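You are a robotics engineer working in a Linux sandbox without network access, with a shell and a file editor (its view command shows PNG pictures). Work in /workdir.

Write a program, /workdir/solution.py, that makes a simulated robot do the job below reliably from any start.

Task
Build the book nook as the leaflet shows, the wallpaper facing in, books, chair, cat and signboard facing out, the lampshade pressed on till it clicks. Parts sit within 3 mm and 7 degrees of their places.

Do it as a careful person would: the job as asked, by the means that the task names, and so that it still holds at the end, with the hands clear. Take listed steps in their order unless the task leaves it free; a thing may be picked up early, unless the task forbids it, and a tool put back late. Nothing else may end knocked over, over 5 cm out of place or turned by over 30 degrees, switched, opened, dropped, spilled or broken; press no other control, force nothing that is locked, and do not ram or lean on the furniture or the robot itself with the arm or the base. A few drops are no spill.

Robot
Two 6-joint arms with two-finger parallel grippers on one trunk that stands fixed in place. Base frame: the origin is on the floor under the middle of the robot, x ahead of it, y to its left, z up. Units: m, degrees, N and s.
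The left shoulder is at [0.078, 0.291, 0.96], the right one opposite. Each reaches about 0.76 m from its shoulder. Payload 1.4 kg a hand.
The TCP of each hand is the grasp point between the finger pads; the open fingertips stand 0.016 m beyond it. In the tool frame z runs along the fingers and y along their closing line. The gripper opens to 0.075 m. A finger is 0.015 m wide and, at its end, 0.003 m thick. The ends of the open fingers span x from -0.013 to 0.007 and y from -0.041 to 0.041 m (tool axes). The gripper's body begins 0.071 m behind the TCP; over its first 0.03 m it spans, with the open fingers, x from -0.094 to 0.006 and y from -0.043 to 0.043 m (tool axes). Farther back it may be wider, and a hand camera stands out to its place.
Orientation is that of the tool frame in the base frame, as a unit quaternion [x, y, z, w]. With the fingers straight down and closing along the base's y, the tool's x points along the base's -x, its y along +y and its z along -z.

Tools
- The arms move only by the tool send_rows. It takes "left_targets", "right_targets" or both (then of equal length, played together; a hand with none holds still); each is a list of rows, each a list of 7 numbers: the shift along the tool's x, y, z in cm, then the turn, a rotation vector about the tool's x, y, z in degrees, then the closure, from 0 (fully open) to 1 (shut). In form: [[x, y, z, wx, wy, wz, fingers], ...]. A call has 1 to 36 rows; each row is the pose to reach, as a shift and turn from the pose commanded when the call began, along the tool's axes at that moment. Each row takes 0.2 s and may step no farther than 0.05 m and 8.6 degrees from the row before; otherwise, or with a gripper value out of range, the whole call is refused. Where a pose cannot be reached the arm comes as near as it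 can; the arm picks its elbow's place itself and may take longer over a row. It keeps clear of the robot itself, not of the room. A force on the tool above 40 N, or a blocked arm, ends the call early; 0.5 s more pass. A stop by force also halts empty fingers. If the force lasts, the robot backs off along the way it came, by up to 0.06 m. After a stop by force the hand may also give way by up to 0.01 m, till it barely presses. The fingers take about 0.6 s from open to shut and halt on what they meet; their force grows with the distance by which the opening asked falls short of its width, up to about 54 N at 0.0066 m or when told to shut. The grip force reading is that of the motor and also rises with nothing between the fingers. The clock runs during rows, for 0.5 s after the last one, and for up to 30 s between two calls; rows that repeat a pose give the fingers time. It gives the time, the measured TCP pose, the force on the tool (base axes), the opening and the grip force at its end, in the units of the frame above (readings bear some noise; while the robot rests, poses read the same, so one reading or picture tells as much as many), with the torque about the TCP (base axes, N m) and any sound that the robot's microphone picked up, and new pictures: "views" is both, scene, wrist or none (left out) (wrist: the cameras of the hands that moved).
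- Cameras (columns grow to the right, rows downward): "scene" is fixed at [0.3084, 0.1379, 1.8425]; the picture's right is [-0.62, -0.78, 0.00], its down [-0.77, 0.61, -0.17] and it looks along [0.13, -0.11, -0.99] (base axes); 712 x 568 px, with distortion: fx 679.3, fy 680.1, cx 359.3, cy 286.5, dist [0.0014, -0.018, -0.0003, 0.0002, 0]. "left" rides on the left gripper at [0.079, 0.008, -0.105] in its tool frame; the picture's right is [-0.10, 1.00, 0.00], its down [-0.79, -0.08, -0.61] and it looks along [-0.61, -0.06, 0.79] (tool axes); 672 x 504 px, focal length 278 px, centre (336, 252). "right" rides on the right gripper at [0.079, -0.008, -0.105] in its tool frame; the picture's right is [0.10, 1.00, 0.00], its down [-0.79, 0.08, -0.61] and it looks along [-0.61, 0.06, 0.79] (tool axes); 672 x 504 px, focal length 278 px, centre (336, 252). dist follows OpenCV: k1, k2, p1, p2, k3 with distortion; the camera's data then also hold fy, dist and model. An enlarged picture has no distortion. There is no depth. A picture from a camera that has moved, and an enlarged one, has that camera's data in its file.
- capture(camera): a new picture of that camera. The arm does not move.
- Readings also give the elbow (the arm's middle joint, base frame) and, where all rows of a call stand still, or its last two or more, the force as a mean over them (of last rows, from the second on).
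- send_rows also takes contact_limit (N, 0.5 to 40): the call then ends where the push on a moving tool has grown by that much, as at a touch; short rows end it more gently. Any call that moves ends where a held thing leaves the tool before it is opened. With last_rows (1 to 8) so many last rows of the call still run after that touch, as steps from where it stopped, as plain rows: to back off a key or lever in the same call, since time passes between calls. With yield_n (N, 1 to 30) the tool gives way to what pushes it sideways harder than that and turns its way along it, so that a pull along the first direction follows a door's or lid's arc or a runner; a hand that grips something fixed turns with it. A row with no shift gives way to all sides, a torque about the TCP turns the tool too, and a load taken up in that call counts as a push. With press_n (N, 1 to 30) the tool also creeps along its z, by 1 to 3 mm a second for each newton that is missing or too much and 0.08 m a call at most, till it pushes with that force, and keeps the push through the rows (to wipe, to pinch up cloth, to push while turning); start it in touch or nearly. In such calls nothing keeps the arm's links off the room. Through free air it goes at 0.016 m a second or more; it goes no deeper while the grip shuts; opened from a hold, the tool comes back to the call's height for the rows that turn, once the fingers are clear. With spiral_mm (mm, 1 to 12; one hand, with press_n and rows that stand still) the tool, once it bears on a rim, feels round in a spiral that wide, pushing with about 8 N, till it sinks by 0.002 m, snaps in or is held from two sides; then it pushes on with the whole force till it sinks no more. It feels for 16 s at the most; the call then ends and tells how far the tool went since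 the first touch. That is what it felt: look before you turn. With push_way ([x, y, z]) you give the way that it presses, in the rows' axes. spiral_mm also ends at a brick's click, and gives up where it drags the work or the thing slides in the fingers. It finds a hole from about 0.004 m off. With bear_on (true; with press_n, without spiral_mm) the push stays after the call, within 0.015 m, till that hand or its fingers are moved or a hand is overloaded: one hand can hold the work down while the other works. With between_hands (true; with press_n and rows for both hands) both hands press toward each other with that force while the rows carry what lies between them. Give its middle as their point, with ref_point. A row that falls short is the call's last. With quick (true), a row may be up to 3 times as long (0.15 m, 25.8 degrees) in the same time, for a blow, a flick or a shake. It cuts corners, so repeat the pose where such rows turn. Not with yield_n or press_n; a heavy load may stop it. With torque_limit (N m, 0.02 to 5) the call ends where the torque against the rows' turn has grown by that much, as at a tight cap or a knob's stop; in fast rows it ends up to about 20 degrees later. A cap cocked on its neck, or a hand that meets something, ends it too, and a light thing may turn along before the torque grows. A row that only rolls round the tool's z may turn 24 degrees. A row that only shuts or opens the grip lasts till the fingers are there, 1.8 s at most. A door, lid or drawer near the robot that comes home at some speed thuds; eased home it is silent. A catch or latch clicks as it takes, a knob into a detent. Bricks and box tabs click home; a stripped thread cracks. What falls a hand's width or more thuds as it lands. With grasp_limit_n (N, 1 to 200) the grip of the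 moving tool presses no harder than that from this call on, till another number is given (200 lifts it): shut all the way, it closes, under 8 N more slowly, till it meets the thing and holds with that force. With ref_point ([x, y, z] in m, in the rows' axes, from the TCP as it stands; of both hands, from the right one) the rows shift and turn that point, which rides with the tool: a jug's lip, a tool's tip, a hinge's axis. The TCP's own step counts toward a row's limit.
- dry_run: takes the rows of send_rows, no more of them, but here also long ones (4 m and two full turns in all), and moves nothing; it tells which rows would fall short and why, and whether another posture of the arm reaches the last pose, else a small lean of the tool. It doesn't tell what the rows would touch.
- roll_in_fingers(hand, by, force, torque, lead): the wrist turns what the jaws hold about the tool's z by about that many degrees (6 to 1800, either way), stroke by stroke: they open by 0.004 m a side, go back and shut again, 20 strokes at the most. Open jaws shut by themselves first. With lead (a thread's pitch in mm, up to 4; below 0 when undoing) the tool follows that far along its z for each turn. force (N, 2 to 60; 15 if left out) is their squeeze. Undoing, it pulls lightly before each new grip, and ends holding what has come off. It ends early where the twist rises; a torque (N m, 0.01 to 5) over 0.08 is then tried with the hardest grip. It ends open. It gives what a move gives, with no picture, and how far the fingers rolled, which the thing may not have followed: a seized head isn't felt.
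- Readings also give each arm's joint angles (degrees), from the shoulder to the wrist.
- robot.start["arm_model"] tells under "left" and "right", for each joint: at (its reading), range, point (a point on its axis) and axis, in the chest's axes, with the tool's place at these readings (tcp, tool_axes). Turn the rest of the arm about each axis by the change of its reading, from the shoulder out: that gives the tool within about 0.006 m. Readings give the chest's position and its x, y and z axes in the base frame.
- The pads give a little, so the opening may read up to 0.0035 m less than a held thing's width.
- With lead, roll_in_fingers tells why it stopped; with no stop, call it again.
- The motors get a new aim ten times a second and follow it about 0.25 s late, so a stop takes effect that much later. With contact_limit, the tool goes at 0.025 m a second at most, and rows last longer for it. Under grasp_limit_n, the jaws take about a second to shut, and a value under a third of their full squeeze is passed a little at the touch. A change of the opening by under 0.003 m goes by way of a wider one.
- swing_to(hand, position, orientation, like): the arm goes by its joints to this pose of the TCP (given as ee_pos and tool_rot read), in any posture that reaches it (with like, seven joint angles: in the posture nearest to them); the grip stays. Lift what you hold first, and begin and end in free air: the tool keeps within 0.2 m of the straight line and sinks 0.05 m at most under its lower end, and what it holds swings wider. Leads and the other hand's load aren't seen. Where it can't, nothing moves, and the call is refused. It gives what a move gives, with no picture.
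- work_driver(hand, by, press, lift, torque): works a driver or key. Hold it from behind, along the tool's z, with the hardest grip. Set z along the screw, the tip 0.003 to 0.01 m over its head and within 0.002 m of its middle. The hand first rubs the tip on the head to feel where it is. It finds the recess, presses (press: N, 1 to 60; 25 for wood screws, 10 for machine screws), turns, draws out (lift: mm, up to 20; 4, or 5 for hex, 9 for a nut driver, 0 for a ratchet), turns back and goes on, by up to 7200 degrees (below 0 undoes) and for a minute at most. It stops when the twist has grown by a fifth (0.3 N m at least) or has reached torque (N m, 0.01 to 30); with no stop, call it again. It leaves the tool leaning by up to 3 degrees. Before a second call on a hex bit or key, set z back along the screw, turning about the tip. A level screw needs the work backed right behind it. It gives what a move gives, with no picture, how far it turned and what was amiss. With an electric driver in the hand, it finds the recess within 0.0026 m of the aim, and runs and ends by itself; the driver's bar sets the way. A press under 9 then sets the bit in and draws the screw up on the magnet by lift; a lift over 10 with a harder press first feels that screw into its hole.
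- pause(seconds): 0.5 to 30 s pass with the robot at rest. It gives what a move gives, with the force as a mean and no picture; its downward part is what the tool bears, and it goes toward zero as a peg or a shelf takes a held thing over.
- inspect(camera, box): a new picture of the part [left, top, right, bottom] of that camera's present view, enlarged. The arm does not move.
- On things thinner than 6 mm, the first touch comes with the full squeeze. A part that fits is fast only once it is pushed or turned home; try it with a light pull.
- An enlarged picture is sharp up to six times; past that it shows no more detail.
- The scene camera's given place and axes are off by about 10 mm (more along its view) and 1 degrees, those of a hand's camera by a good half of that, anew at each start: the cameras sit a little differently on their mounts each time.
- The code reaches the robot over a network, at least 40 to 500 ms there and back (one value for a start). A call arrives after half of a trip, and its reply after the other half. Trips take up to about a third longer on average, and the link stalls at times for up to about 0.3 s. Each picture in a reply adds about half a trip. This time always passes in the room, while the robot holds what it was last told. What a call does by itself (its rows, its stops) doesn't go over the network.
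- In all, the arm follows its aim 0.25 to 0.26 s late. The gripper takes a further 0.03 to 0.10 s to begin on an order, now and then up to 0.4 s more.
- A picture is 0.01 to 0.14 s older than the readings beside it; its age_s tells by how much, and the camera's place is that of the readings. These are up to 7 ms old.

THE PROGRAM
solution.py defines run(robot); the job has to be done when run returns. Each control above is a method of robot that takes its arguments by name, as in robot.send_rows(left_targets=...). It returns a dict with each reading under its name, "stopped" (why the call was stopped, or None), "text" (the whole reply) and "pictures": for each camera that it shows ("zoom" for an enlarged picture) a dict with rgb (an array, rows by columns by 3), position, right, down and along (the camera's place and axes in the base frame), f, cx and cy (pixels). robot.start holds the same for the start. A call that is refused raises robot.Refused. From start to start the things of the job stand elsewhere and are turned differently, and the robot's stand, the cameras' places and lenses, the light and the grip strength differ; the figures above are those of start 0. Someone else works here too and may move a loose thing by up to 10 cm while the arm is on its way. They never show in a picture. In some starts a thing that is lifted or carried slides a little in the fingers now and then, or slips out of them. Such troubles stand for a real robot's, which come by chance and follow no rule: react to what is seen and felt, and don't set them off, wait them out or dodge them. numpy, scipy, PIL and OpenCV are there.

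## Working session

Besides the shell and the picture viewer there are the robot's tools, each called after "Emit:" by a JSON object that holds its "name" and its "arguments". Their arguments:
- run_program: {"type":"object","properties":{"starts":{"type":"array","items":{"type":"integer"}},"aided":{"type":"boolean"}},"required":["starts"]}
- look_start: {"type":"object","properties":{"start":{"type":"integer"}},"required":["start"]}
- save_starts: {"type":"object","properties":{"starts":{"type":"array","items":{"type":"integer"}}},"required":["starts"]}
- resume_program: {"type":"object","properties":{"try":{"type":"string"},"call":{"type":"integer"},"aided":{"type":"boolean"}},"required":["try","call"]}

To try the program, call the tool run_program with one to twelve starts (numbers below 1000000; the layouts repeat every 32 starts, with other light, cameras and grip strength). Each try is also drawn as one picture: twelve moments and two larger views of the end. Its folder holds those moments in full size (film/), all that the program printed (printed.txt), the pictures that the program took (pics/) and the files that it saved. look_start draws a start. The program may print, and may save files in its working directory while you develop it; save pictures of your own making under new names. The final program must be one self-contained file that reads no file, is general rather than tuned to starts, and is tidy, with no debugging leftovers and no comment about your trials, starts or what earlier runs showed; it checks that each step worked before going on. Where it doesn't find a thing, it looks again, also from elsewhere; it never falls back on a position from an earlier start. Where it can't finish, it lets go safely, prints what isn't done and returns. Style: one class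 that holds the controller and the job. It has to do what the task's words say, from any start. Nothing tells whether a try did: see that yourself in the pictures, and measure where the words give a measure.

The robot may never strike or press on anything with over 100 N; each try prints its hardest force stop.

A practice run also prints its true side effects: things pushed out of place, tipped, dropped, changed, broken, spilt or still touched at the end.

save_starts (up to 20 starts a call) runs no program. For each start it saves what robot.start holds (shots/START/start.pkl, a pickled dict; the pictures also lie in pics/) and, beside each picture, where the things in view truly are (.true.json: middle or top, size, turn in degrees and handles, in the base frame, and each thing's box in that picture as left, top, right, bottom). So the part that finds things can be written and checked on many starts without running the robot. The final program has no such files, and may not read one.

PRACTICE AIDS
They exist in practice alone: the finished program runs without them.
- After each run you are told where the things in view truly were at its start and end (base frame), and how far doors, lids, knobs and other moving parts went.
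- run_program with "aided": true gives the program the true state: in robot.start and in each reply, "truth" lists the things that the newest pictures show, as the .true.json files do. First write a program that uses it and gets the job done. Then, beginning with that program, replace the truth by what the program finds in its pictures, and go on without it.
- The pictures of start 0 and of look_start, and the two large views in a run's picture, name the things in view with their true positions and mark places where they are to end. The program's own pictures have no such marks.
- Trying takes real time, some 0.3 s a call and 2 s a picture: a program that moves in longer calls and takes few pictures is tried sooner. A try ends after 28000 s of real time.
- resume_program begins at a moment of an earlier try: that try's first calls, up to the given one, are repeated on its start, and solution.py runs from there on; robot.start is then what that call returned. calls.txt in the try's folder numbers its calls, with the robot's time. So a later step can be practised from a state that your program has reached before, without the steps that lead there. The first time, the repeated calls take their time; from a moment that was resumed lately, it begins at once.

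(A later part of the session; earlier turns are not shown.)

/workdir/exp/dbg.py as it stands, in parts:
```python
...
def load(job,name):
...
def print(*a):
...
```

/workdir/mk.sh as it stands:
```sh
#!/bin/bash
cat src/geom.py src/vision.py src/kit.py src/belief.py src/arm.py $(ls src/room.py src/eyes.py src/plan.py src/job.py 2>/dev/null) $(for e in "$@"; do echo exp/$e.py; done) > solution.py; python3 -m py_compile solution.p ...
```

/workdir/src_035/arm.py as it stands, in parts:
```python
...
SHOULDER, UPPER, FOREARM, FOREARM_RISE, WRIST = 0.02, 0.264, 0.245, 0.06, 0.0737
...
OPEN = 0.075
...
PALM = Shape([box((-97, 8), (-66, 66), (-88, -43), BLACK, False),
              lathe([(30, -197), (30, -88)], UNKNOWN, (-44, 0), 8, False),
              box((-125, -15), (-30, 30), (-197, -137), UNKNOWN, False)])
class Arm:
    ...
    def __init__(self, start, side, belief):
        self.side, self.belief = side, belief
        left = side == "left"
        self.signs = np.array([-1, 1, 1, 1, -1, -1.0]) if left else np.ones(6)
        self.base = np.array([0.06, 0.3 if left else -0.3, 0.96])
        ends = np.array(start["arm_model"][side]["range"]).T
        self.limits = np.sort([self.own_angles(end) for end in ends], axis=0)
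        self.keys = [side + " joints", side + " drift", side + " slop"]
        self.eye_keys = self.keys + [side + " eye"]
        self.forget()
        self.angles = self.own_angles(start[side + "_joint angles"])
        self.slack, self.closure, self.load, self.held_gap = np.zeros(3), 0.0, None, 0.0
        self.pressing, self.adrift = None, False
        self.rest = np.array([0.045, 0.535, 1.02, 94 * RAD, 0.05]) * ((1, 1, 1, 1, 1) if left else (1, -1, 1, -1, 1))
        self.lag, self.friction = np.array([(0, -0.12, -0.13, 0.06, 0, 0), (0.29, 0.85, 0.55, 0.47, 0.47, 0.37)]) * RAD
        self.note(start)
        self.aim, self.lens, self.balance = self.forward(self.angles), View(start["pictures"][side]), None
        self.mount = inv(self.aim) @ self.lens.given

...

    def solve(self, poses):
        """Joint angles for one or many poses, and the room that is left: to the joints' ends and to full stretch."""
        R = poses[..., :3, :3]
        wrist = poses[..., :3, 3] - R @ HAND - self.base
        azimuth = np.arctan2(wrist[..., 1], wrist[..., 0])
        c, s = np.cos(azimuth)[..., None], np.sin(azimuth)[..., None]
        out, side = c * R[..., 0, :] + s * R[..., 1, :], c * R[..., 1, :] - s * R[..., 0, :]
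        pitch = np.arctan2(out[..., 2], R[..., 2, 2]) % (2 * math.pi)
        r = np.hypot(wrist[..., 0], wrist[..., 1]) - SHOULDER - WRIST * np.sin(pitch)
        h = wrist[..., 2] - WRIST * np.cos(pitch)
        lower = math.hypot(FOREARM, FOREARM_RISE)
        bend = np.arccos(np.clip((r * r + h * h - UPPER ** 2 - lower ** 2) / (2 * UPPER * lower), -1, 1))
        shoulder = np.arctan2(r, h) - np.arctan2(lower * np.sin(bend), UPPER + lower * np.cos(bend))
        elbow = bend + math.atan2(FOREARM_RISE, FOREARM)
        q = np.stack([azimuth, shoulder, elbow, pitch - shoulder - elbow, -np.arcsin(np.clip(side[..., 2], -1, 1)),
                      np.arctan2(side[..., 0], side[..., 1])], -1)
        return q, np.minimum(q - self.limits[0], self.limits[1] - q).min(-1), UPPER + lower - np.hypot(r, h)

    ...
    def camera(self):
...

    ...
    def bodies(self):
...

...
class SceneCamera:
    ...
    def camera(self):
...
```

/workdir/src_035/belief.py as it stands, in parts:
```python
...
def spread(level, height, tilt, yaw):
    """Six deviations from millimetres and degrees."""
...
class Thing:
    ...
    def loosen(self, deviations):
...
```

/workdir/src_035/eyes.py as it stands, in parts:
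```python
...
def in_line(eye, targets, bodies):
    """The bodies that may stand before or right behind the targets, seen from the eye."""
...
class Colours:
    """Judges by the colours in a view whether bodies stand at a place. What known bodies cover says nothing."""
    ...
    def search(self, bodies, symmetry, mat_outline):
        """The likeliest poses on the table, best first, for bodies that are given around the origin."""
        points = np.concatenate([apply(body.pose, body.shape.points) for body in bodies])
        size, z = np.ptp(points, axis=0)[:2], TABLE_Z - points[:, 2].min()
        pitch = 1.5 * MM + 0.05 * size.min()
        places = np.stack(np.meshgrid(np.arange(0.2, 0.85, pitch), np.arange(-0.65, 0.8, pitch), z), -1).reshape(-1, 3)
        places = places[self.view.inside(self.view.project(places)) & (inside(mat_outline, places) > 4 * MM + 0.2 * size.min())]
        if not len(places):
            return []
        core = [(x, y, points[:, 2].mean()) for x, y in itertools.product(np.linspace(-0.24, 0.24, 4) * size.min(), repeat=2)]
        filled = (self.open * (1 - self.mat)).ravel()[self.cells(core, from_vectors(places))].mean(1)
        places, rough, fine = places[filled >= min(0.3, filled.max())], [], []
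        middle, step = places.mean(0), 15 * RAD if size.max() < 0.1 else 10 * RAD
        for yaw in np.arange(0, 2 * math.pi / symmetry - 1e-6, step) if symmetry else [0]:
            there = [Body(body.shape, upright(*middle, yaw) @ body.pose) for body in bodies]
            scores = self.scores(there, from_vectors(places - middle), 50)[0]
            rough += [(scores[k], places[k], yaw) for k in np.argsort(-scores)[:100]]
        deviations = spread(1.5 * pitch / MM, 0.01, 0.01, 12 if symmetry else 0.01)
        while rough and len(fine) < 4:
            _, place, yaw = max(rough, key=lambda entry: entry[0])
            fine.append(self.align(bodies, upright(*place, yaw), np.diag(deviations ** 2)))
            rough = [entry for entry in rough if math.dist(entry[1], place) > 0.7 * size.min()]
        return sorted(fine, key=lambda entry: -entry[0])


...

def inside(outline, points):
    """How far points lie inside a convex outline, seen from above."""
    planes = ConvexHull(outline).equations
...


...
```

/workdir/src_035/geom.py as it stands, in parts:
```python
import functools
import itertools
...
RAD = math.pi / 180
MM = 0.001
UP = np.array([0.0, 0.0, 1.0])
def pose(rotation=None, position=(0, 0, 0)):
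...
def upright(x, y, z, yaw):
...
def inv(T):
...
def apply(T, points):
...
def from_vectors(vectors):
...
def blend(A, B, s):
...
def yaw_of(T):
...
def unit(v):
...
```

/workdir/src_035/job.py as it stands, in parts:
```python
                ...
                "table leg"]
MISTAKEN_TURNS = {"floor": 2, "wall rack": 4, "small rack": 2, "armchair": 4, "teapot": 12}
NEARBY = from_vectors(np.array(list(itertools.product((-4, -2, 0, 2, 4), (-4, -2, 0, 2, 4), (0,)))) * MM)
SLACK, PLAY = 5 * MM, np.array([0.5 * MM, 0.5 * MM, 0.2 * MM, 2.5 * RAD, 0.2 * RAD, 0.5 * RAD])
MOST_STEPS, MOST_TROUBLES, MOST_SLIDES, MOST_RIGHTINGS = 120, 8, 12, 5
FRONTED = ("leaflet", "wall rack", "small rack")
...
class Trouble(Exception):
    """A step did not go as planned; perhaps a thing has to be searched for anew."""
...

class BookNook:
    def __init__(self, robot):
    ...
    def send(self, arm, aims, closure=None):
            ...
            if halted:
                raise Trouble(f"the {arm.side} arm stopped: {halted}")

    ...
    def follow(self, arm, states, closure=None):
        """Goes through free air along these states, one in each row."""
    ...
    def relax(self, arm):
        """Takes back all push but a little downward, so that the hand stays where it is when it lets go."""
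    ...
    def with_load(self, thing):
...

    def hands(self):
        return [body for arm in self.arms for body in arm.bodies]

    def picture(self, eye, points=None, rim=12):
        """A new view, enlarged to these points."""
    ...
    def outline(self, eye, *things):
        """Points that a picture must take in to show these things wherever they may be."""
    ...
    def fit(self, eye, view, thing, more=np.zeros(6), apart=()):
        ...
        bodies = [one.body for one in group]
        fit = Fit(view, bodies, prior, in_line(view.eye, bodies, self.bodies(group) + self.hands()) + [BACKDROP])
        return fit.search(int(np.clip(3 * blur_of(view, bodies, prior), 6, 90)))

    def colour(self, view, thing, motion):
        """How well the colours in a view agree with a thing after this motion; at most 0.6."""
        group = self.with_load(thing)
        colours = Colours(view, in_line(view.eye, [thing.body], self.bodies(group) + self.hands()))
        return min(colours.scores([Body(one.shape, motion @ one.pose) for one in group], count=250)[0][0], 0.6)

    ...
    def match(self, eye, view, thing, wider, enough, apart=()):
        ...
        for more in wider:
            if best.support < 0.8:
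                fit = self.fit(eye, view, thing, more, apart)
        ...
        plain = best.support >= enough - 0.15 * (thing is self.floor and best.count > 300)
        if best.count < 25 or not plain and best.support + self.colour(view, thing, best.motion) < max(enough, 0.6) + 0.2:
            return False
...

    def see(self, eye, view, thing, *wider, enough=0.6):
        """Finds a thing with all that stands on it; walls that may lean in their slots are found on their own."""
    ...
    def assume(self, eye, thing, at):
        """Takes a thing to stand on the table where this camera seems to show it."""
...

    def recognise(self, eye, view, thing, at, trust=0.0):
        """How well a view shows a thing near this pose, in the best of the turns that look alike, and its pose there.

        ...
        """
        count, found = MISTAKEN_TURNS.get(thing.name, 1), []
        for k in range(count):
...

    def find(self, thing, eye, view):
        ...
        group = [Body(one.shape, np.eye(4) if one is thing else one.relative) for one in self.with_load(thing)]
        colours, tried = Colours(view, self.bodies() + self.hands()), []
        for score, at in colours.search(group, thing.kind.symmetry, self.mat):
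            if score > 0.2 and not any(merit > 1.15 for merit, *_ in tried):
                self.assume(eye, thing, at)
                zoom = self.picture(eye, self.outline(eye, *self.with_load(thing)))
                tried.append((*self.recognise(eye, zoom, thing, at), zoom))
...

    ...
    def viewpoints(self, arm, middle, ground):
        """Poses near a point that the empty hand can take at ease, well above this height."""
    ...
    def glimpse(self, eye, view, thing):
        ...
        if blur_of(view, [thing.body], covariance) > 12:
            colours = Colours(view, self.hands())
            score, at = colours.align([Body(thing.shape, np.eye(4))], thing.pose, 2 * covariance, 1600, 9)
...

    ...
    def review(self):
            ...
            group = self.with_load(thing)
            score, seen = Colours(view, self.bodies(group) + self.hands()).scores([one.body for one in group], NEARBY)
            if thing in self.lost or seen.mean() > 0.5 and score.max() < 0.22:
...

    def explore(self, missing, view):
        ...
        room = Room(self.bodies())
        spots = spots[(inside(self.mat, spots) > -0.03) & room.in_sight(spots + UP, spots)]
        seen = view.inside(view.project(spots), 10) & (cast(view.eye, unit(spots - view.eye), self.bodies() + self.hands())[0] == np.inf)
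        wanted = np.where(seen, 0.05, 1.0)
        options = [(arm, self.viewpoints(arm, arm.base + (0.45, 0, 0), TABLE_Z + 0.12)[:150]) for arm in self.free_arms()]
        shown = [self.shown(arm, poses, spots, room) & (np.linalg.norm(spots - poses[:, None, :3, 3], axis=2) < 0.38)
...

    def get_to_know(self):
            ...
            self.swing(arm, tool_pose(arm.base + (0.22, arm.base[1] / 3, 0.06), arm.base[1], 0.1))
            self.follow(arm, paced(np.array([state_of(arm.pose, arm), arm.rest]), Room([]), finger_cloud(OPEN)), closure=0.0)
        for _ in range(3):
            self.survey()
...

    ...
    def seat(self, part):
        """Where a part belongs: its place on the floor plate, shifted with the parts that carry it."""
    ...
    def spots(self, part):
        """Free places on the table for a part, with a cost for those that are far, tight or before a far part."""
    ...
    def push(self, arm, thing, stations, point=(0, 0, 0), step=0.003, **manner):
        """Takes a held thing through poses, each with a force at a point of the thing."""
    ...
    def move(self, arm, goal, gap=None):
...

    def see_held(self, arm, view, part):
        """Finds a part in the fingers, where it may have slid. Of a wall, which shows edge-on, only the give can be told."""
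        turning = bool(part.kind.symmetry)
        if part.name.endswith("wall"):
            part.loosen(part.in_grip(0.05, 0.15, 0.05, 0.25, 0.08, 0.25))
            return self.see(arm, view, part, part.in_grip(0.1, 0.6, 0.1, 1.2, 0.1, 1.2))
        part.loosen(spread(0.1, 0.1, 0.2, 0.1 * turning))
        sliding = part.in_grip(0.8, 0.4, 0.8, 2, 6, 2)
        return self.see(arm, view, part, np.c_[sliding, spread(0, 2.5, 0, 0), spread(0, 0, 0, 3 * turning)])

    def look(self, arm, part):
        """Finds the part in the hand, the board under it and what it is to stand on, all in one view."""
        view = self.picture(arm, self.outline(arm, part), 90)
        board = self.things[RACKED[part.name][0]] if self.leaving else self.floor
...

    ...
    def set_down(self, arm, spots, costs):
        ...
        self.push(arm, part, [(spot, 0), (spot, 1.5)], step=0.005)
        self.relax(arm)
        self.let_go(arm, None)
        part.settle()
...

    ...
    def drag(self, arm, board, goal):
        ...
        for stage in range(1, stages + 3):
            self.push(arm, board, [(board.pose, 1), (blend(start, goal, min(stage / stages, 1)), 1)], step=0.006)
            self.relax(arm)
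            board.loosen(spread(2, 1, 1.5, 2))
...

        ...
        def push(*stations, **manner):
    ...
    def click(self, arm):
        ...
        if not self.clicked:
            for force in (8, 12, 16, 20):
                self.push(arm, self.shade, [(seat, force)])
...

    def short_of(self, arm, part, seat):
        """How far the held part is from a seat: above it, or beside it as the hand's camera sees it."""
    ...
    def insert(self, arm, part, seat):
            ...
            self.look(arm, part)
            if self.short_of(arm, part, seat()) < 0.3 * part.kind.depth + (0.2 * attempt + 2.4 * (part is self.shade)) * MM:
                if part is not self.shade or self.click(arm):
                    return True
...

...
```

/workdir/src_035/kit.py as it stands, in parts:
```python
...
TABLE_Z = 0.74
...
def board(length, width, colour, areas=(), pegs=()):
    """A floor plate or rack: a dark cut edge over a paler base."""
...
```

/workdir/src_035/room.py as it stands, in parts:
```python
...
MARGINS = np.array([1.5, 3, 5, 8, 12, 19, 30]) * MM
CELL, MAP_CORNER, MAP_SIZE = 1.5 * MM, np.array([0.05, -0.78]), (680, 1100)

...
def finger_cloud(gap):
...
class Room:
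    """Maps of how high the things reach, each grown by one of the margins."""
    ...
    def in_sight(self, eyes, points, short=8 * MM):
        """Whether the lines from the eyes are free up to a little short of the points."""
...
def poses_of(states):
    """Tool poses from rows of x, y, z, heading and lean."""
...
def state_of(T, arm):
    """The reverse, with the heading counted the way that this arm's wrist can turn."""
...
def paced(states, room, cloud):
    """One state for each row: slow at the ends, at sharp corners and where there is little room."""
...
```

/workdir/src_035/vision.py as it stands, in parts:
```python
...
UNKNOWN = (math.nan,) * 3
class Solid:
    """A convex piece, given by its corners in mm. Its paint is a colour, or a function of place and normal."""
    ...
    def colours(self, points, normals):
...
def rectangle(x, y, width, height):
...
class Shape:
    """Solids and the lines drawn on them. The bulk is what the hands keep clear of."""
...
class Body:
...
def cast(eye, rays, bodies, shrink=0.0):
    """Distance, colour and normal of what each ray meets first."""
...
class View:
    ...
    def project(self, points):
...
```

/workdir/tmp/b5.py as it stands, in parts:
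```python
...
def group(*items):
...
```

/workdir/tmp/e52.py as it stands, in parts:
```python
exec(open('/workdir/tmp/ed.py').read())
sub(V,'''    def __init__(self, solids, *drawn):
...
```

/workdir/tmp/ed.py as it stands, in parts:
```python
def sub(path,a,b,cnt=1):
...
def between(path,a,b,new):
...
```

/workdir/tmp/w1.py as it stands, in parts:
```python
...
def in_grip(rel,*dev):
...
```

```bash
cd /workdir && sed -n 66,84p src/job.py; echo -----; cat exp/dbg.py; echo -----; cat tmp/w1.py; echo -----; cat tmp/w3.py; echo ----; cat tmp/new.py; echo ----; cat tmp/sum.py
```

```text
            rows += [blend(last, aim, (k + 1) / count) for k in range(count)]
            last = aim
        self.send(arm, rows, closure)

    def go(self, arm, target, step=0.012):
        """A straight move through free air to a true pose."""
        start, here = arm.angles, arm.pose
        way = to_vector(inv(here) @ target)
        shares = eased(2 + math.ceil(max(np.linalg.norm(way[:3]) / step, np.linalg.norm(way[3:]) / (4 * RAD))))
        angles = arm.motor_angles(np.array([blend(here, target, share) for share in np.r_[0, shares]]))
        self.play(arm, angles + arm.lead(angles[-1], start))
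        arm.learn_lag(start)

    def follow(self, arm, states, closure=None):
        """Goes through free air along these states, one in each row."""
        angles = np.r_[[arm.angles], arm.motor_angles(poses_of(states))]
        before = angles[np.maximum(np.arange(len(angles)) - 2, 0)]
        self.play(arm, (angles + arm.lead(angles, before))[1:], closure)
        arm.learn_lag(before[-1])
-----

import time, pickle, sys; SENDS=open('sends.pkl','wb')
LOG=open('log.txt','w'); FITS=open('fits.pkl','wb')
SC=np.array([1e3,1e3,1e3,1/RAD,1/RAD,1/RAD]); J=[None]
def log(*a):
    LOG.write(' '.join(np.array2string(x,precision=1 if np.abs(x).max()>.5 else 2,suppress_small=True,max_line_width=200) if isinstance(x,np.ndarray) else f'{x:.3g}' if isinstance(x,float) else str(x) for x in a)+'\n'); LOG.flush()
NPIC=[0]; NCALL=[0]
CLOCK=[0]; LAST=[None]
def clock(job=None): return round(CLOCK[0])
class Counted:
    def __init__(s,r): s.r=r; s.start=r.start; s.Refused=r.Refused
    def __getattr__(s,n):
        def f(**k):
            NCALL[0]+=1; r=getattr(s.r,n)(**k); s.last=r
            if 'clock' in r and n!='inspect': CLOCK[0]=r['clock']; LAST[0]=r
            extra=[l for l in r.get('text','').split('\n') if not l.startswith(('left_','right_','left joints','right joints','chest','clock','stops so far','picture','zoom','Picture'))and l.strip()]
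            if n!='inspect' and (extra or r.get('stopped')): log('      call',NCALL[0],r.get('stopped'),str(extra)[:300])
            return r
        return f
def patch(name):
    def deco(f):
        old=getattr(BookNook,name); setattr(BookNook,name,lambda *a,**k:f(old,*a,**k))
    return deco
@patch('__init__')
def _(old,self,robot): J[0]=self; old(self,Counted(robot))
@patch('picture')
def _(old,self,eye,*a,**k):
    v=old(self,eye,*a,**k); NPIC[0]+=1; v.n=NPIC[0]; v.call=NCALL[0]; v.drawn={}; return v
def draw(view,name,f):
    if f.count>12:
        view.drawn[name]=visible_edges(view,[Body(b.shape,f.motion@b.pose) for b in f.bodies],f.others,900)[1]
    im=(255*(view.rgb[:,:,::-1]/255)**0.75).astype(np.uint8)
    for i,px in enumerate(view.drawn.values()):
        for u in np.round(px).astype(int): im[u[1],u[0]]=[(255,255,0),(255,0,255),(0,255,255),(0,255,0)][i%4]
    cv2.imwrite(f'p{view.n:03d}.jpg',im,[1,88])
@patch('fit')
def _(old,self,eye,view,thing,*a,**k):
    t=time.process_time(); f=old(self,eye,view,thing,*a,**k)
    log(f'      fit p{view.n} {eye.side[0]} {thing.name} {f.support:.2f} n{f.count} d',f.vector*SC,'sd',np.sqrt(np.diag(f.covariance))*SC,f'{time.process_time()-t:.1f}s')
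    if thing.name not in view.drawn: draw(view,thing.name,f)
    return f
@patch('accept')
def _(old,self,eye,view,thing,f):
    draw(view,thing.name,f); old(self,eye,view,thing,f)
    pickle.dump(dict(n=view.n,call=view.call,name=thing.name,eye=getattr(eye,'side','scene'),cam=eye.camera,pose=thing.pose,held=isinstance(thing.parent,Arm),support=f.support,balance=view.balance,
       hand=(eye.pose,eye.gap) if isinstance(eye,Arm) else None,others=[(b.name,b.pose) for b in f.others if b.name]),FITS); FITS.flush()
def told(name,show):
    @patch(name)
    def _(old,self,*a,**k):
        log(f'{"  "*DEPTH[0]}> {name}',*show(*a),f't{clock()} c{NCALL[0]} cpu{time.process_time():.0f}'); DEPTH[0]+=1
        try: return old(self,*a,**k)
        finally: DEPTH[0]-=1
DEPTH=[0]
def xyz(T): return np.r_[T[:3,3]*1e3,yaw_of(T)/RAD]
for n_,s_ in dict(survey=lambda:(),review=lambda:(),calibrate=lambda a:(a.side,),examine=lambda p:(p.name,),explore=lambda m,v:([t.name for t in m],),
    take=lambda a,t,k:(a.side,t.name,'lean',LEANS[k%len(LEANS)],'head',t.kind.grips[k].heading,'skew',t.kind.grips[k].skew,xyz(t.pose)),
    mount=lambda a,p:(p.name,'gap',a.gap*1e3,'in hand',to_vector(inv(turn(1,math.pi))@p.relative)*SC),set_down=lambda a,s,c:(xyz(s[0]),len(s)),slide=lambda b,h,g:(b.name,xyz(b.pose),xyz(g)),let_go=lambda a,p:(),right=lambda w:(w.leaning*1e3,)).items(): told(n_,s_)
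@patch('recognise')
def _(old,self,eye,view,thing,*a):
    r=old(self,eye,view,thing,*a); log('    recognise',thing.name,float(r[0]),xyz(r[1])); return r
def miss(job,part):
    M=inv(job.seat(part))@part.pose; M=M@min(part.kind.turns,key=lambda T:abs(yaw_of(M@T))); return to_vector(M)*SC
@patch('look')
def _(old,self,arm,part):
    before=miss(self,part); r=old(self,arm,part); log('    look',f'p{NPIC[0]}',part.name,'before',before,'after',miss(self,part),'' if r else 'UNSEEN'); return r
@patch('watch')
def _(old,self,part):
    before=miss(self,part); old(self,part); log('    WATCH',f'p{NPIC[0]}',part.name,'before',before,'after',miss(self,part))
_books=books_in_front
def books_in_front(view,shelf):
    side = np.sign(apply(inv(shelf), view.eye)[1])
    points = np.stack(np.meshgrid(np.linspace(-22, 22, 60), side * 9.95, np.linspace(10, 22, 7)), -1)[0] * MM
    level = logs(view.sample(view.project(apply(shelf, points))))
    log('    books p%d'%view.n,float(np.median(np.abs(level[3:] - level[:-3]).mean((0, 2)))),side); return _books(view,shelf)
def save(job,name):
    S=dict(b=(job.belief.blocks,job.belief.mean,job.belief.covariance),n=NPIC[0],calls=NCALL[0],
      things={n:(getattr(t.parent,'name',getattr(t.parent,'side',None)),t.local,t.seated) for n,t in job.things.items()},
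      arms=[dict({k:v for k,v in vars(a).items() if k not in('robot','belief','reply','lens','load')},load=a.load.name if a.load else None) for a in job.arms],
      scene=(job.scene.lens.given,job.scene.balance),extra={k:v for k,v in vars(job).items() if k not in('robot','belief','arms','scene','things','floor','parts','rack','shade','setbacks','lost','ghosts')},
      layout=dict(mat=job.mat,poses={t.name:t.pose for t in job.things.values() if t.known}))
    pickle.dump(S,open(name,'wb'))
def load(job,name):
    S=pickle.load(open(name,'rb')); job.belief.blocks,job.belief.mean,job.belief.covariance=S['b']; NPIC[0]=S['n']; NCALL[0]=S['calls']; par=dict(job.things,**{a.side:a for a in job.arms})
    for n,(p,l,s) in S['things'].items(): t=job.things[n]; t.parent=par.get(p); t.local=l; t.seated=s
    for a,d in zip(job.arms,S['arms']): vars(a).update(d); a.load=job.things.get(a.load)
    job.scene.lens.given,job.scene.balance=S['scene']; vars(job).update(S['extra'])
@patch('step')
def _(old,self):
    save(self,f's{NCALL[0]:04d}.pkl'); return old(self)
def calib(job):
    for arm in job.arms:
        b=job.belief[arm.side+' joints']; log(arm.side,'offsets',b[:6]/RAD,'sag',b[6:9]*100,'backlash',b[9:12]/RAD,'eye',job.belief[arm.side+' eye']*SC,'lag',arm.lag/RAD,'fric',arm.friction/RAD)
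@patch('send')
def _(old,job,self,aims,*a,**k):
    q0,a0,lag,fr=self.angles,self.solve(self.aim)[0],self.lag,self.friction
    try: old(job,self,aims,*a,**k)
    finally:
        pickle.dump(dict(side=self.side,call=NCALL[0],q0=q0,a0=a0,aims=self.solve(np.array(aims))[0],q=self.angles,lag=lag,fr=fr,load=getattr(self.load,'name',None),by=sys._getframe(3).f_code.co_name,F=LAST[0][self.side+'_force'],coarse=self.own_angles(LAST[0][self.side+'_joint angles']),gap=self.gap),SENDS); SENDS.flush()
_tr=Trouble.__init__
def _t(self,text,lost=None): log('!! TROUBLE',text,f't{clock()} c{NCALL[0]} p{NPIC[0]}'); _tr(self,text,lost)
Trouble.__init__=_t
@patch('get_to_know')
def _(old,self):
    old(self); log('get_to_know ok'); calib(self); save(self,'end.pkl')
@patch('approve')
def _(old,self,arm,part):
    try: old(self,arm,part)
    finally:
        if part.known: log('    APPROVE',f'p{NPIC[0]}',part.name,part.seated,miss(self,part))
_print=print
def print(*a):
    import traceback
    if isinstance(a[-1],Exception) and not isinstance(a[-1],Trouble): log('Traceback',traceback.format_exc()[-900:]); log('END exc')
    _print(*a)
_run=run
def run(robot):
    import traceback
    try: _run(robot)
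    except Exception: log('Traceback',traceback.format_exc()[-700:]); print(traceback.format_exc()[-80:])
    job=J[0]; save(job,'last.pkl'); log('END',f't{clock()} c{NCALL[0]} p{NPIC[0]} cpu{time.process_time():.0f} rss{__import__("resource").getrusage(0).ru_maxrss//1024}',[p.name for p in job.parts if not p.seated]); print('seated',sum(p.seated for p in job.parts))
-----
import sys,re
exec(open('/workdir/tmp/new.py').read())
from PIL import Image
def rd(p):
    f=open(p,'rb')
    while True:
        try: yield pickle.load(f)
        except EOFError: return
def pic(d,n):
    f=sorted(glob.glob(f'{d}/pics/*_zoom.png'))[n-1]; P=json.load(open(f[:-4]+'.json')); P['rgb']=np.array(Image.open(f))[...,:3]; return P
K={k.name:k for k in kit()}; SC=np.array([1e3,1e3,1e3,1/RAD,1/RAD,1/RAD])
def in_grip(rel,*dev):
    pad=inv(rel)@shift(*PAD); axes=np.block([[pad[:3,:3],np.cross(pad[:3,3],pad[:3,:3].T).T],[np.zeros((3,3)),pad[:3,:3]]]); return axes*dev*np.repeat((MM,RAD),3)
def cases(d):
    F=list(rd(d+'/fits.pkl'))
    for f in F:
        if f['held'] and f['name'].endswith('wall') and f['hand'] is not None and math.dist(f['hand'][0][:3,3],apply(f['pose'],(0,0,.107)))<.05:
            v=View(pic(d,f['n']),f['cam'],f['balance']); b=[Body(K[f['name']].shape,f['pose'])]
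            others=in_line(v.eye,b,[Body(K[q].shape,T) for q,T in f['others']]+[Body(finger_shape(f['hand'][1]),f['hand'][0]),Body(PALM,f['hand'][0])])+[BACKDROP]
            yield f,v,b,others,inv(f['hand'][0])@f['pose']
if __name__=='__main__':
  for d in sorted(glob.glob(f'/workdir/runs/{sys.argv[1]}')):
    for f,v,b,others,rel in cases(d):
        base=in_grip(rel,.4,.4,.3,.5,.2,.5); out=[]
        for more in (np.zeros((6,1)),np.c_[in_grip(rel,1.5,0.1,1.5,.1,3,.1),spread(0,6,0,0)]):
            c=base@base.T+more@more.T; fit=Fit(v,b,c,others).search(int(np.clip(3*blur_of(v,b,c),6,90))); out.append(fit)
        print(d[-11:],f['n'],f['name'][:5],f'{out[0].support:.2f} {out[1].support:.2f}',out[1].count,(out[1].vector*SC).round(1),flush=True)
-----
import sys; __name__='x'; exec(open('/workdir/tmp/w1.py').read())
class FR(Fake): Refused=KeyError
def xyz(T): return np.r_[T[:3,3]*1e3,yaw_of(T)/RAD]
d='/workdir/runs/036_start14'
r=FR(32); P=json.load(open(d+'/pics/000_scene.json')); P['rgb']=np.array(Image.open(d+'/pics/000_scene.png'))[...,:3]; r.start['pictures']['scene']=P
job=BookNook(r); whole=pic(d,1); job.scene.balance=mat_balance(whole['rgb']); V=View(whole,job.scene.camera,job.scene.balance); job.mat=outline_of_mat(V)
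print(job.scene.balance)
for name,(rack,x,y) in RACKED.items(): job.things[name].put(job.things[rack], shift(x * MM, y * MM), spread(0.4, 0.2, 0.5, 0.3))
for name,n,true in (('floor',2,(.522,.0224,.755,90*RAD)),('wall rack',6,(.530,.215,.755,-114.3*RAD))):
    t=job.things[name]; group=[Body(one.shape, np.eye(4) if one is t else one.relative) for one in job.with_load(t)]
    C=Colours(V,[]); t0=time.time(); S=C.search(group,1,job.mat); print(time.time()-t0,[(round(s,2),xyz(a).round()) for s,a in S])
    print('true',C.align(group,upright(*true),np.diag(spread(8,.01,.01,3)**2)))
    for c in (4,24):
        MISTAKEN_TURNS[name]=c; t0=time.time(); m,at=job.recognise(job.scene,View(pic(d,n),job.scene.camera,job.scene.balance),t,S[0][1]); print(c,m,xyz(at),time.time()-t0)
for name,true in (('floor',(.5097,.0093,.755,91.8*RAD)),('wall rack',(.523,.215,.755,-114.3*RAD))):
    t=job.things[name]; bodies=[Body(one.shape, np.eye(4) if one is t else one.relative) for one in job.with_load(t)]; self=C
    points = np.concatenate([apply(body.pose, body.shape.points) for body in bodies])
    size, z = np.ptp(points, axis=0)[:2], TABLE_Z - points[:, 2].min()
    pitch = 1.5 * MM + 0.05 * size.min()
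    places = np.stack(np.meshgrid(np.arange(0.2, 0.85, pitch), np.arange(-0.65, 0.8, pitch), z), -1).reshape(-1, 3)
    places = places[self.view.inside(self.view.project(places)) & (inside(job.mat, places) > 4 * MM + 0.2 * size.min())]
    core = [(x, y, points[:, 2].mean()) for x, y in itertools.product(np.linspace(-0.24, 0.24, 4) * size.min(), repeat=2)]
    filled = (self.open * (1 - self.mat)).ravel()[self.cells(core, from_vectors(places))].mean(1)
    k=np.argmin(np.linalg.norm(places-true[:3],axis=1)); print(filled[k])
    places=places[filled>=.3]; middle=places.mean(0); print(middle)
    for yaw in np.arange(0,360,10)*RAD:
        there = [Body(body.shape, upright(*middle, yaw) @ body.pose) for body in bodies]
        o=[]
        for c in (50,150):
            scores = self.scores(there, from_vectors(places - middle), c)[0]; k=np.argmax(scores); o+=[round(float(scores[k]),2),(places[k,:2]*1e3).round()]
        print(round(yaw/RAD),*o)
----
import sys,pickle,time,glob,json,os
for f in ['geom','vision','kit','belief','arm','room','eyes','job']: exec(compile(open(f'/workdir/src/{f}.py').read(),f'/workdir/src/{f}.py','exec'))
sys.path.insert(0,'/workdir/tmp'); from mont import mont
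np.set_printoptions(precision=2,suppress=True,linewidth=170)
class Fake:
    def __init__(s,n): s.start=pickle.load(open(f'/workdir/shots/{n}/start.pkl','rb'))
class Scene:
    """offline robot with scene zooms from tiles"""
    def __init__(s,n,run='012'):
        s.D=D=pickle.load(open(f'/workdir/runs/{run}_start{n}/D.pkl','rb')); s.start=D['start']; s.truth=D['start']['truth']; s.calls=0
        W=D['whole']; h,w=W['rgb'].shape[:2]; s.big=np.zeros((4*h,4*w,3),np.uint8); base=View(W)
        for b,p,_ in D['tiles']:
            v=View(p); xs,ys=np.meshgrid(np.arange(4*b[0],4*b[2]),np.arange(4*b[1],4*b[3]))
            px=v.project(base.eye+base.rays(np.stack([(xs+.5)/4-.5,(ys+.5)/4-.5],-1))).astype(np.float32)
            s.big[ys,xs]=cv2.remap(p['rgb'],px[...,0],px[...,1],cv2.INTER_LINEAR,borderMode=cv2.BORDER_REPLICATE)
    def inspect(s,camera,box):
        s.calls+=1; W=dict(s.D['whole']); h,w=W['rgb'].shape[:2]; k=w/(box[2]-box[0])
        if k>1.01:
            M=np.array([[4/k,0,4*box[0]+2/k-.5],[0,4/k,4*box[1]+2/k-.5]]); src=s.big if k>3 else cv2.GaussianBlur(s.big,(0,0),1.6/k)
            W.update(rgb=cv2.warpAffine(src,M,(w,h),flags=cv2.INTER_CUBIC|cv2.WARP_INVERSE_MAP,borderMode=cv2.BORDER_REPLICATE),f=W['f']*k,cx=(W['cx']-box[0])*k,cy=(W['cy']-box[1])*k)
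        return {'pictures':{'zoom':W}}
----
# compact summary of runs: python3 tmp/sum.py 018 [starts]
import sys,glob,re
for d in sorted(glob.glob(f'/workdir/runs/{sys.argv[1]}_start*')):
    n=d.split('start')[1]
    if sys.argv[2:] and n not in sys.argv[2:]: continue
    out=[]; L=open(d+'/log.txt').read().split('\n'); looks=0
    for i,l in enumerate(L):
        s=l.strip()
        if s.startswith('> mount'): looks=0
        if s.startswith('look'): looks+=1
        m=re.search(r' c(\d+)',s); c=m.group(1) if m else ''
        if s.startswith('APPROVE'):
            nm=re.match(r'APPROVE p\d+ (.*?) (True|False)',s); out.append(f'{nm.group(1)[:7]}:{looks}'+('' if nm.group(2)=='True' else ' NOT'+s[nm.end():]))
        elif s.startswith('!!'): out.append('!'+re.sub(r' t\d+','',s[11:]).replace('the ','').replace('; commanded pose is now measured one',''))
        elif s.startswith('WATCH'): out.append('watch')
        elif s.startswith('> right'): out.append('RIGHT')
        elif s.startswith('> slide'): out.append('slide '+s.split()[2]+'@'+c)
        elif s.startswith('> take'): last=s.split()[3]
        elif s.startswith('> set_down'): out.append('stow '+last)
        elif s.startswith('call') and 'heard' in s and 'snap' not in s: out.append('HEARD'+s[4:60])
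        elif s.startswith('Traceback'):
            e=[x.strip() for x in L[i:] if x.strip()]; k=next((j for j,x in enumerate(e) if x.startswith('END')),len(e))
            if 'Trouble' not in e[k-1]: out.append('EXC '+' / '.join([x.split(', ')[-1] for x in e[:k] if x.startswith('File')][-3:])+' '+e[k-1][:70])
        elif s.startswith('END'): out.append(s[:30])
    print(n,' | '.join(out))
```

```bash
cd /workdir && cat tmp/dry.py; echo ----; cat tmp/pkg.sh; echo ----; cat tmp/st.py; ls runs | tail -40; ls shots | head -80 | tr '\n' ' '; df -h /workdir | tail -1
```

```text
# kinematic dry run of the plan with perfect sight
exec(open('/workdir/tmp/new.py').read())
class Kin:
    class Refused(Exception): pass
    def __init__(s,n): s.start=pickle.load(open(f'/workdir/shots/{n if os.path.exists(f"/workdir/shots/{n}") else 0}/start.pkl','rb')); s.t=0
Arm.bend=lambda *a:np.zeros(6); Arm.learn_lag=lambda *a:None
class Dry(BookNook):
    def send(s,arm,aims,closure=None):
        arm.closure=arm.closure if closure is None else closure
        arm.aim=aims[-1]; arm.angles=arm.solve(arm.aim)[0]; s.clicked|=arm.load is not None and arm.load.name=='lampshade' and abs(arm.load.pose[2,3]-.817)<.002; s.robot.t+=.2*len(aims)+.7
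        arm.gap=max(OPEN*(1-arm.closure),getattr(arm,'width',0) if arm.closure==1 else 0)
    def picture(s,*a,**k): s.pics+=1
    def outline(s,*a): pass
    def see(s,*a,**k): return True
    def take(s,arm,thing,k):
        g=thing.kind.grips[k]; arm.width=g.width; c=s.hold_costs(thing,thing.pose,s.bodies([thing]))[s.arms.index(arm),k]
        s.line.append(f'{thing.name[:8]} {arm.side[0]} l{LEANS[k%len(LEANS)]:.0f} c{c:.1f}'+(f' sk{g.skew}' if g.skew else '')); super().take(arm,thing,k)
    def square_up(s,arm,thing,grip):
        g=SimpleNamespace(**dict(vars(grip),skew=0)); super().square_up(arm,thing,g)
    def drag(s,arm,board,goal): s.push(arm,board,[(goal,1)],step=.006)
    def mount(s,arm,part):
        at=s.seat(part)@part.kind.turns; at=at[s.easiest(arm,at)]; tool=at@inv(part.relative)
        s.line[-1]+=f'+{reach_costs(arm,at[None],inv(part.relative),part.kind.way_in)[0]:.1f}+{room_costs(arm,tool[None],np.array([arm.gap+.008]),s.bodies([part]))[0][0]:.1f}'; super().mount(arm,part)
    def set_down(s,arm,spots,c): s.line[-1]+=f' STOW{spots[0,:2,3]}'; super().set_down(arm,spots,c)
    def slide(s,b,h,goal): a=b.pose; super().slide(b,h,goal); s.line[-1]+=f' SLIDE{a[:2,3]}{yaw_of(a)/RAD:.0f}>{goal[:2,3]}{yaw_of(goal)/RAD:.0f} '
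if os.environ.get('FAST'): Dry.way=lambda s,arm,goal,gap: goal[None]
def layout(n):
    L=layout0(n); P=L['poses']
    if abs(yaw_of(P['small rack'])/RAD+90)>90: P['small rack']=P['small rack']@turn(2,math.pi)
    if P['leaflet'][1,3]<-.3: P['leaflet']=upright(.76,-.03,TABLE_Z,-90*RAD)
    return L
def layout0(n):
    fs=sorted(glob.glob(f'/workdir/runs/*_start{n}/end.pkl'))
    for f in fs[::-1]:
        L=pickle.load(open(f,'rb'))['layout']
        if len(L['poses'])==23 and 'get_to_know ok' in open(f[:-7]+'log.txt').read(): return L
    L=pickle.load(open(f'/workdir/tmp/lay{n}.pkl','rb')); return L
def setup(n,L):
    job=Dry(Kin(n)); job.pics=0; job.line=[]; job.mat=L['mat']
    for name,T in L['poses'].items():
        if name in RACKED: r,x,y=RACKED[name]; job.things[name].put(job.things[r],shift(x*MM,y*MM),spread(1,1,1,1))
        else: job.things[name].put(None,upright(*T[:2,3],TABLE_Z-job.things[name].shape.low[2],yaw_of(T)),spread(1,1,1,1))
    for arm in job.arms: arm.friction*=0; arm.lag*=0; job.send(arm,[poses_of(arm.rest)])
    return job
def dry(n,L):
    job=setup(n,L); t0=time.time()
    try:
        for _ in range(60):
            if all(p.seated for p in job.parts): break
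            job.step()
        r='ok'
    except Trouble as e: r='FAIL '+str(e)
    return job,f'{n} {r} sim {job.robot.t:.0f}s pics {job.pics} cpu {time.time()-t0:.0f}s'
if __name__=='__main__':
    for n in map(int,sys.argv[1:]):
        job,r=dry(n,layout(n)); print(r,'\n   ',' | '.join(l for l in job.line if os.environ.get('ALL') or any(w in l for w in('SLIDE','STOW','window','picture','clock','bea','front'))),flush=True)
----
#!/bin/bash
# run a python script over numbers on two cores
s=$1; shift; echo "$@" | tr ' ' '\n' | OMP_NUM_THREADS=1 OPENBLAS_NUM_THREADS=1 xargs -P2 -n1 python3 $s
----
exec(open('/workdir/tmp/new.py').read())
class FR(Fake):
    Refused=KeyError
def state(run,st,name):
    job=BookNook(FR(32)); S=pickle.load(open(f'/workdir/runs/{run}_start{st}/{name}','rb'))
    job.belief.blocks,job.belief.mean,job.belief.covariance=S['b']; par=dict(job.things,**{a.side:a for a in job.arms})
    for n,(p,l,s) in S['things'].items(): t=job.things[n]; t.parent=par.get(p); t.local=l; t.seated=s
    for a,d in zip(job.arms,S['arms']): vars(a).update(d); a.load=job.things.get(a.load)
    job.scene.lens.given,job.scene.balance=S['scene']; vars(job).update(S['extra']); return job
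def xyz(T): return np.r_[T[:3,3]*1e3,yaw_of(T)/RAD]
def plan(job,path='/workdir/tmp/a.png'):
    im=np.full((900,1500,3),255,np.uint8); px=lambda p:np.int32(np.c_[(0.8-p[:,1])*1000,(0.95-p[:,0])*1000])
    cv2.polylines(im,[px(job.mat)],True,(0,160,0))
    for t in job.things.values():
        if t.known:
            o=px(footprint(t.body)); cv2.polylines(im,[o],True,(0,0,0) if not t.seated else (200,0,0))
            if t.kind.symmetry==1: cv2.line(im,*map(tuple,px(apply(t.pose,[(0,0,0),(0,t.shape.low[1]-.008,0)])).tolist()),(255,0,255))
            if not t.seated and not t.parent: cv2.putText(im,t.name,tuple(int(v) for v in o.mean(0)),0,.4,(0,0,200))
    for a in job.arms: cv2.circle(im,tuple(int(v) for v in px(a.base[None])[0]),680,(200,200,200))
    im=im[100:720,100:1300]; cv2.imwrite(path,im); return im
def table(job,p,costs):
    k=p.kind; n=len(LEANS)
    with np.printoptions(precision=1,linewidth=200):
        for a in (0,1):
            for g in range(0,len(k.holds),n):
                if np.isfinite(costs[a,g:g+n]).any(): print('   ','LR'[a],k.grips[g].point[0],k.grips[g].heading,k.grips[g].skew,costs[a,g:g+n])
022_start43
024_start33
025_start33
025_start36
025_start38
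025_start43
026_start33
026_start35
026_start38
026_start43
027_start32
027_start34
027_start36
027_start37
027_start39
027_start42
028_start42
029_start42
030_start42
031_start65
031_start66
031_start69
031_start74
032_start66
032_start69
032_start74
033_start66
033_start67
033_start69
034_start12
034_start13
034_start66
036_start14
036_start15
036_start16
036_start17
036_start18
036_start19
036_start20
036_start21
0 1 10 11 14 15 16 17 18 19 2 20 21 3 32 33 34 35 36 37 38 39 4 40 41 42 43 5 6 7 8 9 /dev/vda        252G  5.1G   77G   7% /
```

```bash
cd /workdir && cat > tmp/e1.py <<'EOF'
exec(open('/workdir/tmp/ed.py').read())
# 1 slides in the fingers
between(J,'    def see_held(','    def look(','''    def see_held(self, arm, view, part):
        """Finds a part in the fingers, which give a little and in which it may have slid. A wall shows edge-on."""
        turning = bool(part.kind.symmetry)
        if part.name.endswith("wall"):
            part.loosen(part.in_grip(0.05, 0.15, 0.05, 0.25, 0.08, 0.25))
            near, far = part.in_grip(0.1, 0.6, 0.1, 1.2, 0.1, 1.2), part.in_grip(1.5, 0.1, 1.5, 0.1, 3, 0.1)
        else:
            part.loosen(spread(0.1, 0.1, 0.2, 0.1 * turning))
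            far = np.c_[part.in_grip(0.8, 0.4, 0.8, 2, 6, 2), spread(0, 0, 0, 3 * turning)]
            near = np.c_[far, spread(0, 2.5, 0, 0)]
        return self.see(arm, view, part, near, np.c_[far, spread(0, 6, 0, 0)])

''')
sub(J,'if best.support < 0.8:','if best.support < (0.9 if thing.parent is eye else 0.8):')
# 2 drag
sub(J,'''            self.push(arm, board, [(board.pose, 1), (blend(start, goal, min(stage / stages, 1)), 1)], step=0.006)
''','''            target = blend(start, goal, min(stage / stages, 1))
            pull = 1.2 * unit(np.r_[target[:3, 3] - board.pose[:3, 3], 0.06 * yaw_of(inv(board.pose) @ target)])[:3]
            self.push(arm, board, [(board.pose, 1), (target, pull - UP)], step=0.006)
''')
# 3 rest
sub(A,'''        self.rest = np.array([0.045, 0.535, 1.02, 94 * RAD, 0.05]) * ((1, 1, 1, 1, 1) if left else (1, -1, 1, -1, 1))
''','''        self.rest = self.choose_rest(np.array(start["pictures"]["scene"]["position"]))
''')
sub(A,'''    def solve(self, poses):''','''    def links(self, q):
        """The arm from the shoulder to the hand, roughly."""
        pitches = np.cumsum(q[1:4])[[0, 1, 1, 2]] - (0, math.pi / 2, 0, 0)
        steps = np.c_[np.sin(pitches), np.zeros(4), np.cos(pitches)] * np.c_[[UPPER, FOREARM_RISE, FOREARM, WRIST]]
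        joints = np.cumsum(np.r_[[(SHOULDER, 0, 0)], steps], axis=0) / MM
        cube = np.array(list(itertools.product((-52, 52), repeat=3)))
        solids = [Solid(np.r_[a + cube, b + cube], UNKNOWN, False) for a, b in itertools.pairwise(joints)]
        return Body(Shape(solids), upright(*self.base, q[0]))

    def choose_rest(self, eye):
        """The hand's state beside the robot at which the arm hides least of the table from this eye, and keeps off it."""
        table = np.stack(np.meshgrid(np.arange(0.28, 0.73, 0.02), np.arange(-0.4, 0.51, 0.02), TABLE_Z), -1).reshape(-1, 3)
        options, nearest = [], np.inf
        for degrees in (60, 75, 94, 110, 125, 140):
            azimuth = math.copysign(degrees * RAD, self.base[1])
            state = np.r_[self.base + (0.235 * math.cos(azimuth), 0.235 * math.sin(azimuth), 0.06), azimuth, 0.05]
            tool = poses_of(state)
            q, joints, _ = self.solve(tool)
            hidden = np.isfinite(cast(eye, unit(table - eye), [self.links(q), Body(PALM, tool)])[0]).mean()
            nearest = min(nearest, np.linalg.norm(apply(tool, PALM.points) - eye, axis=1).min())
            options.append((hidden + abs(degrees - 94) / 4000 + (nearest < 0.12) + (joints < 6 * RAD), state))
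        return min(options, key=lambda option: option[0])[1]

    def solve(self, poses):''')
sub(R,'np.array([0.05, -0.78]), (680, 1100)','np.array([-0.25, -0.78]), (800, 1100)')
between(J,'    def hands(self):','    def picture(','''    def limbs(self, eye):
        """What of the robot may hide things from a camera."""
        hands = [body for arm in self.arms for body in arm.bodies]
        return hands + [arm.links(arm.angles) for arm in self.arms if eye is self.scene]

''')
sub(J,'in_line(view.eye, bodies, self.bodies(group) + self.hands())','in_line(view.eye, bodies, self.bodies(group) + self.limbs(eye))')
sub(J,'def colour(self, view, thing, motion):','def colour(self, eye, view, thing, motion):')
sub(J,'in_line(view.eye, [thing.body], self.bodies(group) + self.hands())','in_line(view.eye, [thing.body], self.bodies(group) + self.limbs(eye))')
sub(J,'self.colour(view, thing,','self.colour(eye, view, thing,',0)
sub(J,'colours = Colours(view, self.hands())','colours = Colours(view, self.limbs(eye))')
sub(J,'Colours(view, self.bodies(group) + self.hands())','Colours(view, self.bodies(group) + self.limbs(self.scene))')
sub(J,'''            self.follow(arm, paced(np.array([state_of(arm.pose, arm), arm.rest]), Room([]), finger_cloud(OPEN)), closure=0.0)
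''','''            self.move(arm, arm.rest, OPEN)
''')
# 4, 5 search
sub(J,'MISTAKEN_TURNS = {"floor": 2,','MISTAKEN_TURNS = {"floor": 4,')
sub(J,'def recognise(self, eye, view, thing, at, trust=0.0):','def recognise(self, eye, view, thing, at, trust=0.0, turns=None):')
sub(J,'count, found = MISTAKEN_TURNS.get(thing.name, 1), []','count, found = turns or MISTAKEN_TURNS.get(thing.name, 1), []')
between(J,'        colours, tried = Colours(view, self.bodies() + self.hands()), []','            self.assume(eye, thing, at)\n            self.see(eye, zoom','''        colours, tried = Colours(view, self.bodies() + self.limbs(eye)), []
        for score, at in colours.search(group, thing.kind.symmetry, bounds(self.mat)):
            if score > 0.2 and not any(merit > SURE for merit, *_ in tried):
                self.assume(eye, thing, at)
                zoom = self.picture(eye, self.outline(eye, *self.with_load(thing)))
                tried.append((*self.recognise(eye, zoom, thing, at), zoom))
        merit, at, zoom = max(tried, key=lambda entry: entry[0], default=(0, None, None))
        if tried and merit <= SURE and thing.kind.symmetry:
            _, likeliest, its_zoom = tried[0]
            again = *self.recognise(eye, its_zoom, thing, likeliest, turns=24), its_zoom
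            merit, at, zoom = again if again[0] > SURE else (merit, at, zoom)
        if merit > (LIKELY if eye is self.scene else SURE):
''')
sub(J,'MOST_STEPS,','LIKELY, SURE = 0.85, 1.15\nMOST_STEPS,')
sub(Y,'from_vectors(places - middle), 50)[0]','from_vectors(places - middle), 150)[0]')
sub(Y,'def inside(outline, points):','''def bounds(outline):
    return rectangle(*(outline.min(0) + outline.max(0)) / 2, *np.ptp(outline, axis=0))


def inside(outline, points):''')
between(J,'        spots = spots[(inside(self.mat, spots) > -0.03)','        options = [(arm, self.viewpoints(arm, arm.base','''        spots = spots[(inside(bounds(self.mat), spots) > -0.03) & room.in_sight(spots + UP, spots)]
        hidden = np.isfinite(cast(view.eye, unit(spots - view.eye), self.bodies() + self.limbs(self.scene))[0])
        wanted = np.where(hidden | ~view.inside(view.project(spots), 10), 1.0, 0.05)
        for ghost in [ghost for ghost in self.ghosts if self.things[ghost.name] in missing]:
            wanted[np.linalg.norm(spots[:, :2] - ghost.pose[:2, 3], axis=1) < 0.13] *= 10
''')
# 6 click
between(J,'            for force in (8, 12, 16, 20):','            self.relax(arm)\n        return self.clicked','''            with contextlib.suppress(Halt):
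                for force in (8, 12, 16, 20):
                    self.push(arm, self.shade, [(seat, force)])
                    if self.clicked:
                        break
''')
sub(J,'raise Trouble(f"the {arm.side} arm stopped: {halted}")','raise Halt(f"the {arm.side} arm stopped: {halted}")')
sub(J,'class BookNook:','''class Halt(Trouble):
    """An arm stopped short of its aim."""


class BookNook:''')
sub('src/geom.py','import functools','import contextlib\nimport functools')
sub(J,'''            if self.short_of(arm, part, seat()) < 0.3 * part.kind.depth + (0.2 * attempt + 2.4 * (part is self.shade)) * MM:
''','''            proud = 2.4 * MM * (part is self.shade and not self.clicked)
            if self.short_of(arm, part, seat()) < 0.3 * part.kind.depth + 0.2 * MM * attempt + proud:
''')
EOF
python3 tmp/e1.py; grep -n "hands()" src/*.py; ./mk.sh dbg
grep -h "arm stopped" runs/0[23]*_start*/log.txt | cut -c1-150 | sort | uniq -c | sort -rn | head -20
python3 - <<'EOF'
import glob,json,re
S={}
for f in glob.glob('/workdir/runs/*_start*/pics/000_scene.json')+glob.glob('/workdir/shots/*/pics/*scene.json'):
    if 'true' in f: continue
    n=int(re.search(r'(?:start|shots/)(\d+)',f).group(1)); S[n]=json.load(open(f))['position']
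for n in sorted(S): print(n,[round(v,2) for v in S[n]],end=' | ')
EOF
```

```text
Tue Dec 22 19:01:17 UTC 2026
      2 !! TROUBLE the left arm stopped: stopped in row 5 (left hand): the force on the tool passed its limit at 40 N (the readings are from after the stop); 
      1 !! TROUBLE the right arm stopped: stopped in row 9 (right hand): the arm was blocked; the commanded pose is now the measured one t481 c254 p105
      1 !! TROUBLE the left arm stopped: stopped in row 4 (left hand): the force on the tool passed its limit at 40 N (the readings are from after the stop); 
      1 !! TROUBLE the left arm stopped: out of reach t417 c184 p84
      1 !! TROUBLE the left arm stopped: out of reach t416 c183 p84
      1 !! TROUBLE the left arm stopped: out of reach t349 c180 p80
      1 !! TROUBLE the left arm stopped: out of reach t348 c179 p80
      1 !! TROUBLE the left arm stopped: out of reach t346 c178 p80
0 [0.31, 0.14, 1.84] | 1 [0.28, -0.17, 1.8] | 2 [0.3, 0.16, 1.83] | 3 [0.2, 0.17, 1.77] | 4 [0.12, 0.34, 2.11] | 5 [0.19, -0.03, 1.8] | 6 [0.1, 0.26, 2.16] | 7 [-0.01, -0.67, 1.91] | 8 [0.12, 0.23, 2.14] | 9 [0.2, 0.27, 1.76] | 10 [0.23, 0.08, 1.77] | 11 [0.34, 0.42, 1.7] | 12 [0.29, -0.31, 1.77] | 13 [0.22, -0.17, 1.78] | 14 [0.37, -0.63, 1.63] | 15 [0.04, 0.12, 2.12] | 16 [0.1, 0.62, 1.54] | 17 [0.14, -0.34, 2.05] | 18 [0.35, -0.16, 1.84] | 19 [0.06, -0.17, 2.1] | 20 [-0.11, 0.89, 1.63] | 21 [0.01, -0.69, 1.13] | 32 [0.33, 0.09, 1.79] | 33 [0.15, -0.28, 1.75] | 34 [0.33, 0.23, 1.83] | 35 [0.22, -0.04, 1.79] | 36 [0.3, 0.75, 1.44] | 37 [0.2, 0.75, 1.35] | 38 [0.36, -0.38, 1.68] | 39 [0.07, -0.98, 1.63] | 40 [0.33, -0.51, 1.66] | 41 [0.22, -0.09, 1.8] | 42 [0.18, -0.63, 1.46] | 43 [0.32, 0.36, 1.78] | 65 [0.21, -0.12, 1.84] | 66 [0.29, 0.12, 1.83] | 67 [0.19, -0.2, 1.76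] | 69 [0.21, -0.01, 1.82] | 74 [0.1, -0.69, 1.34] | 
```

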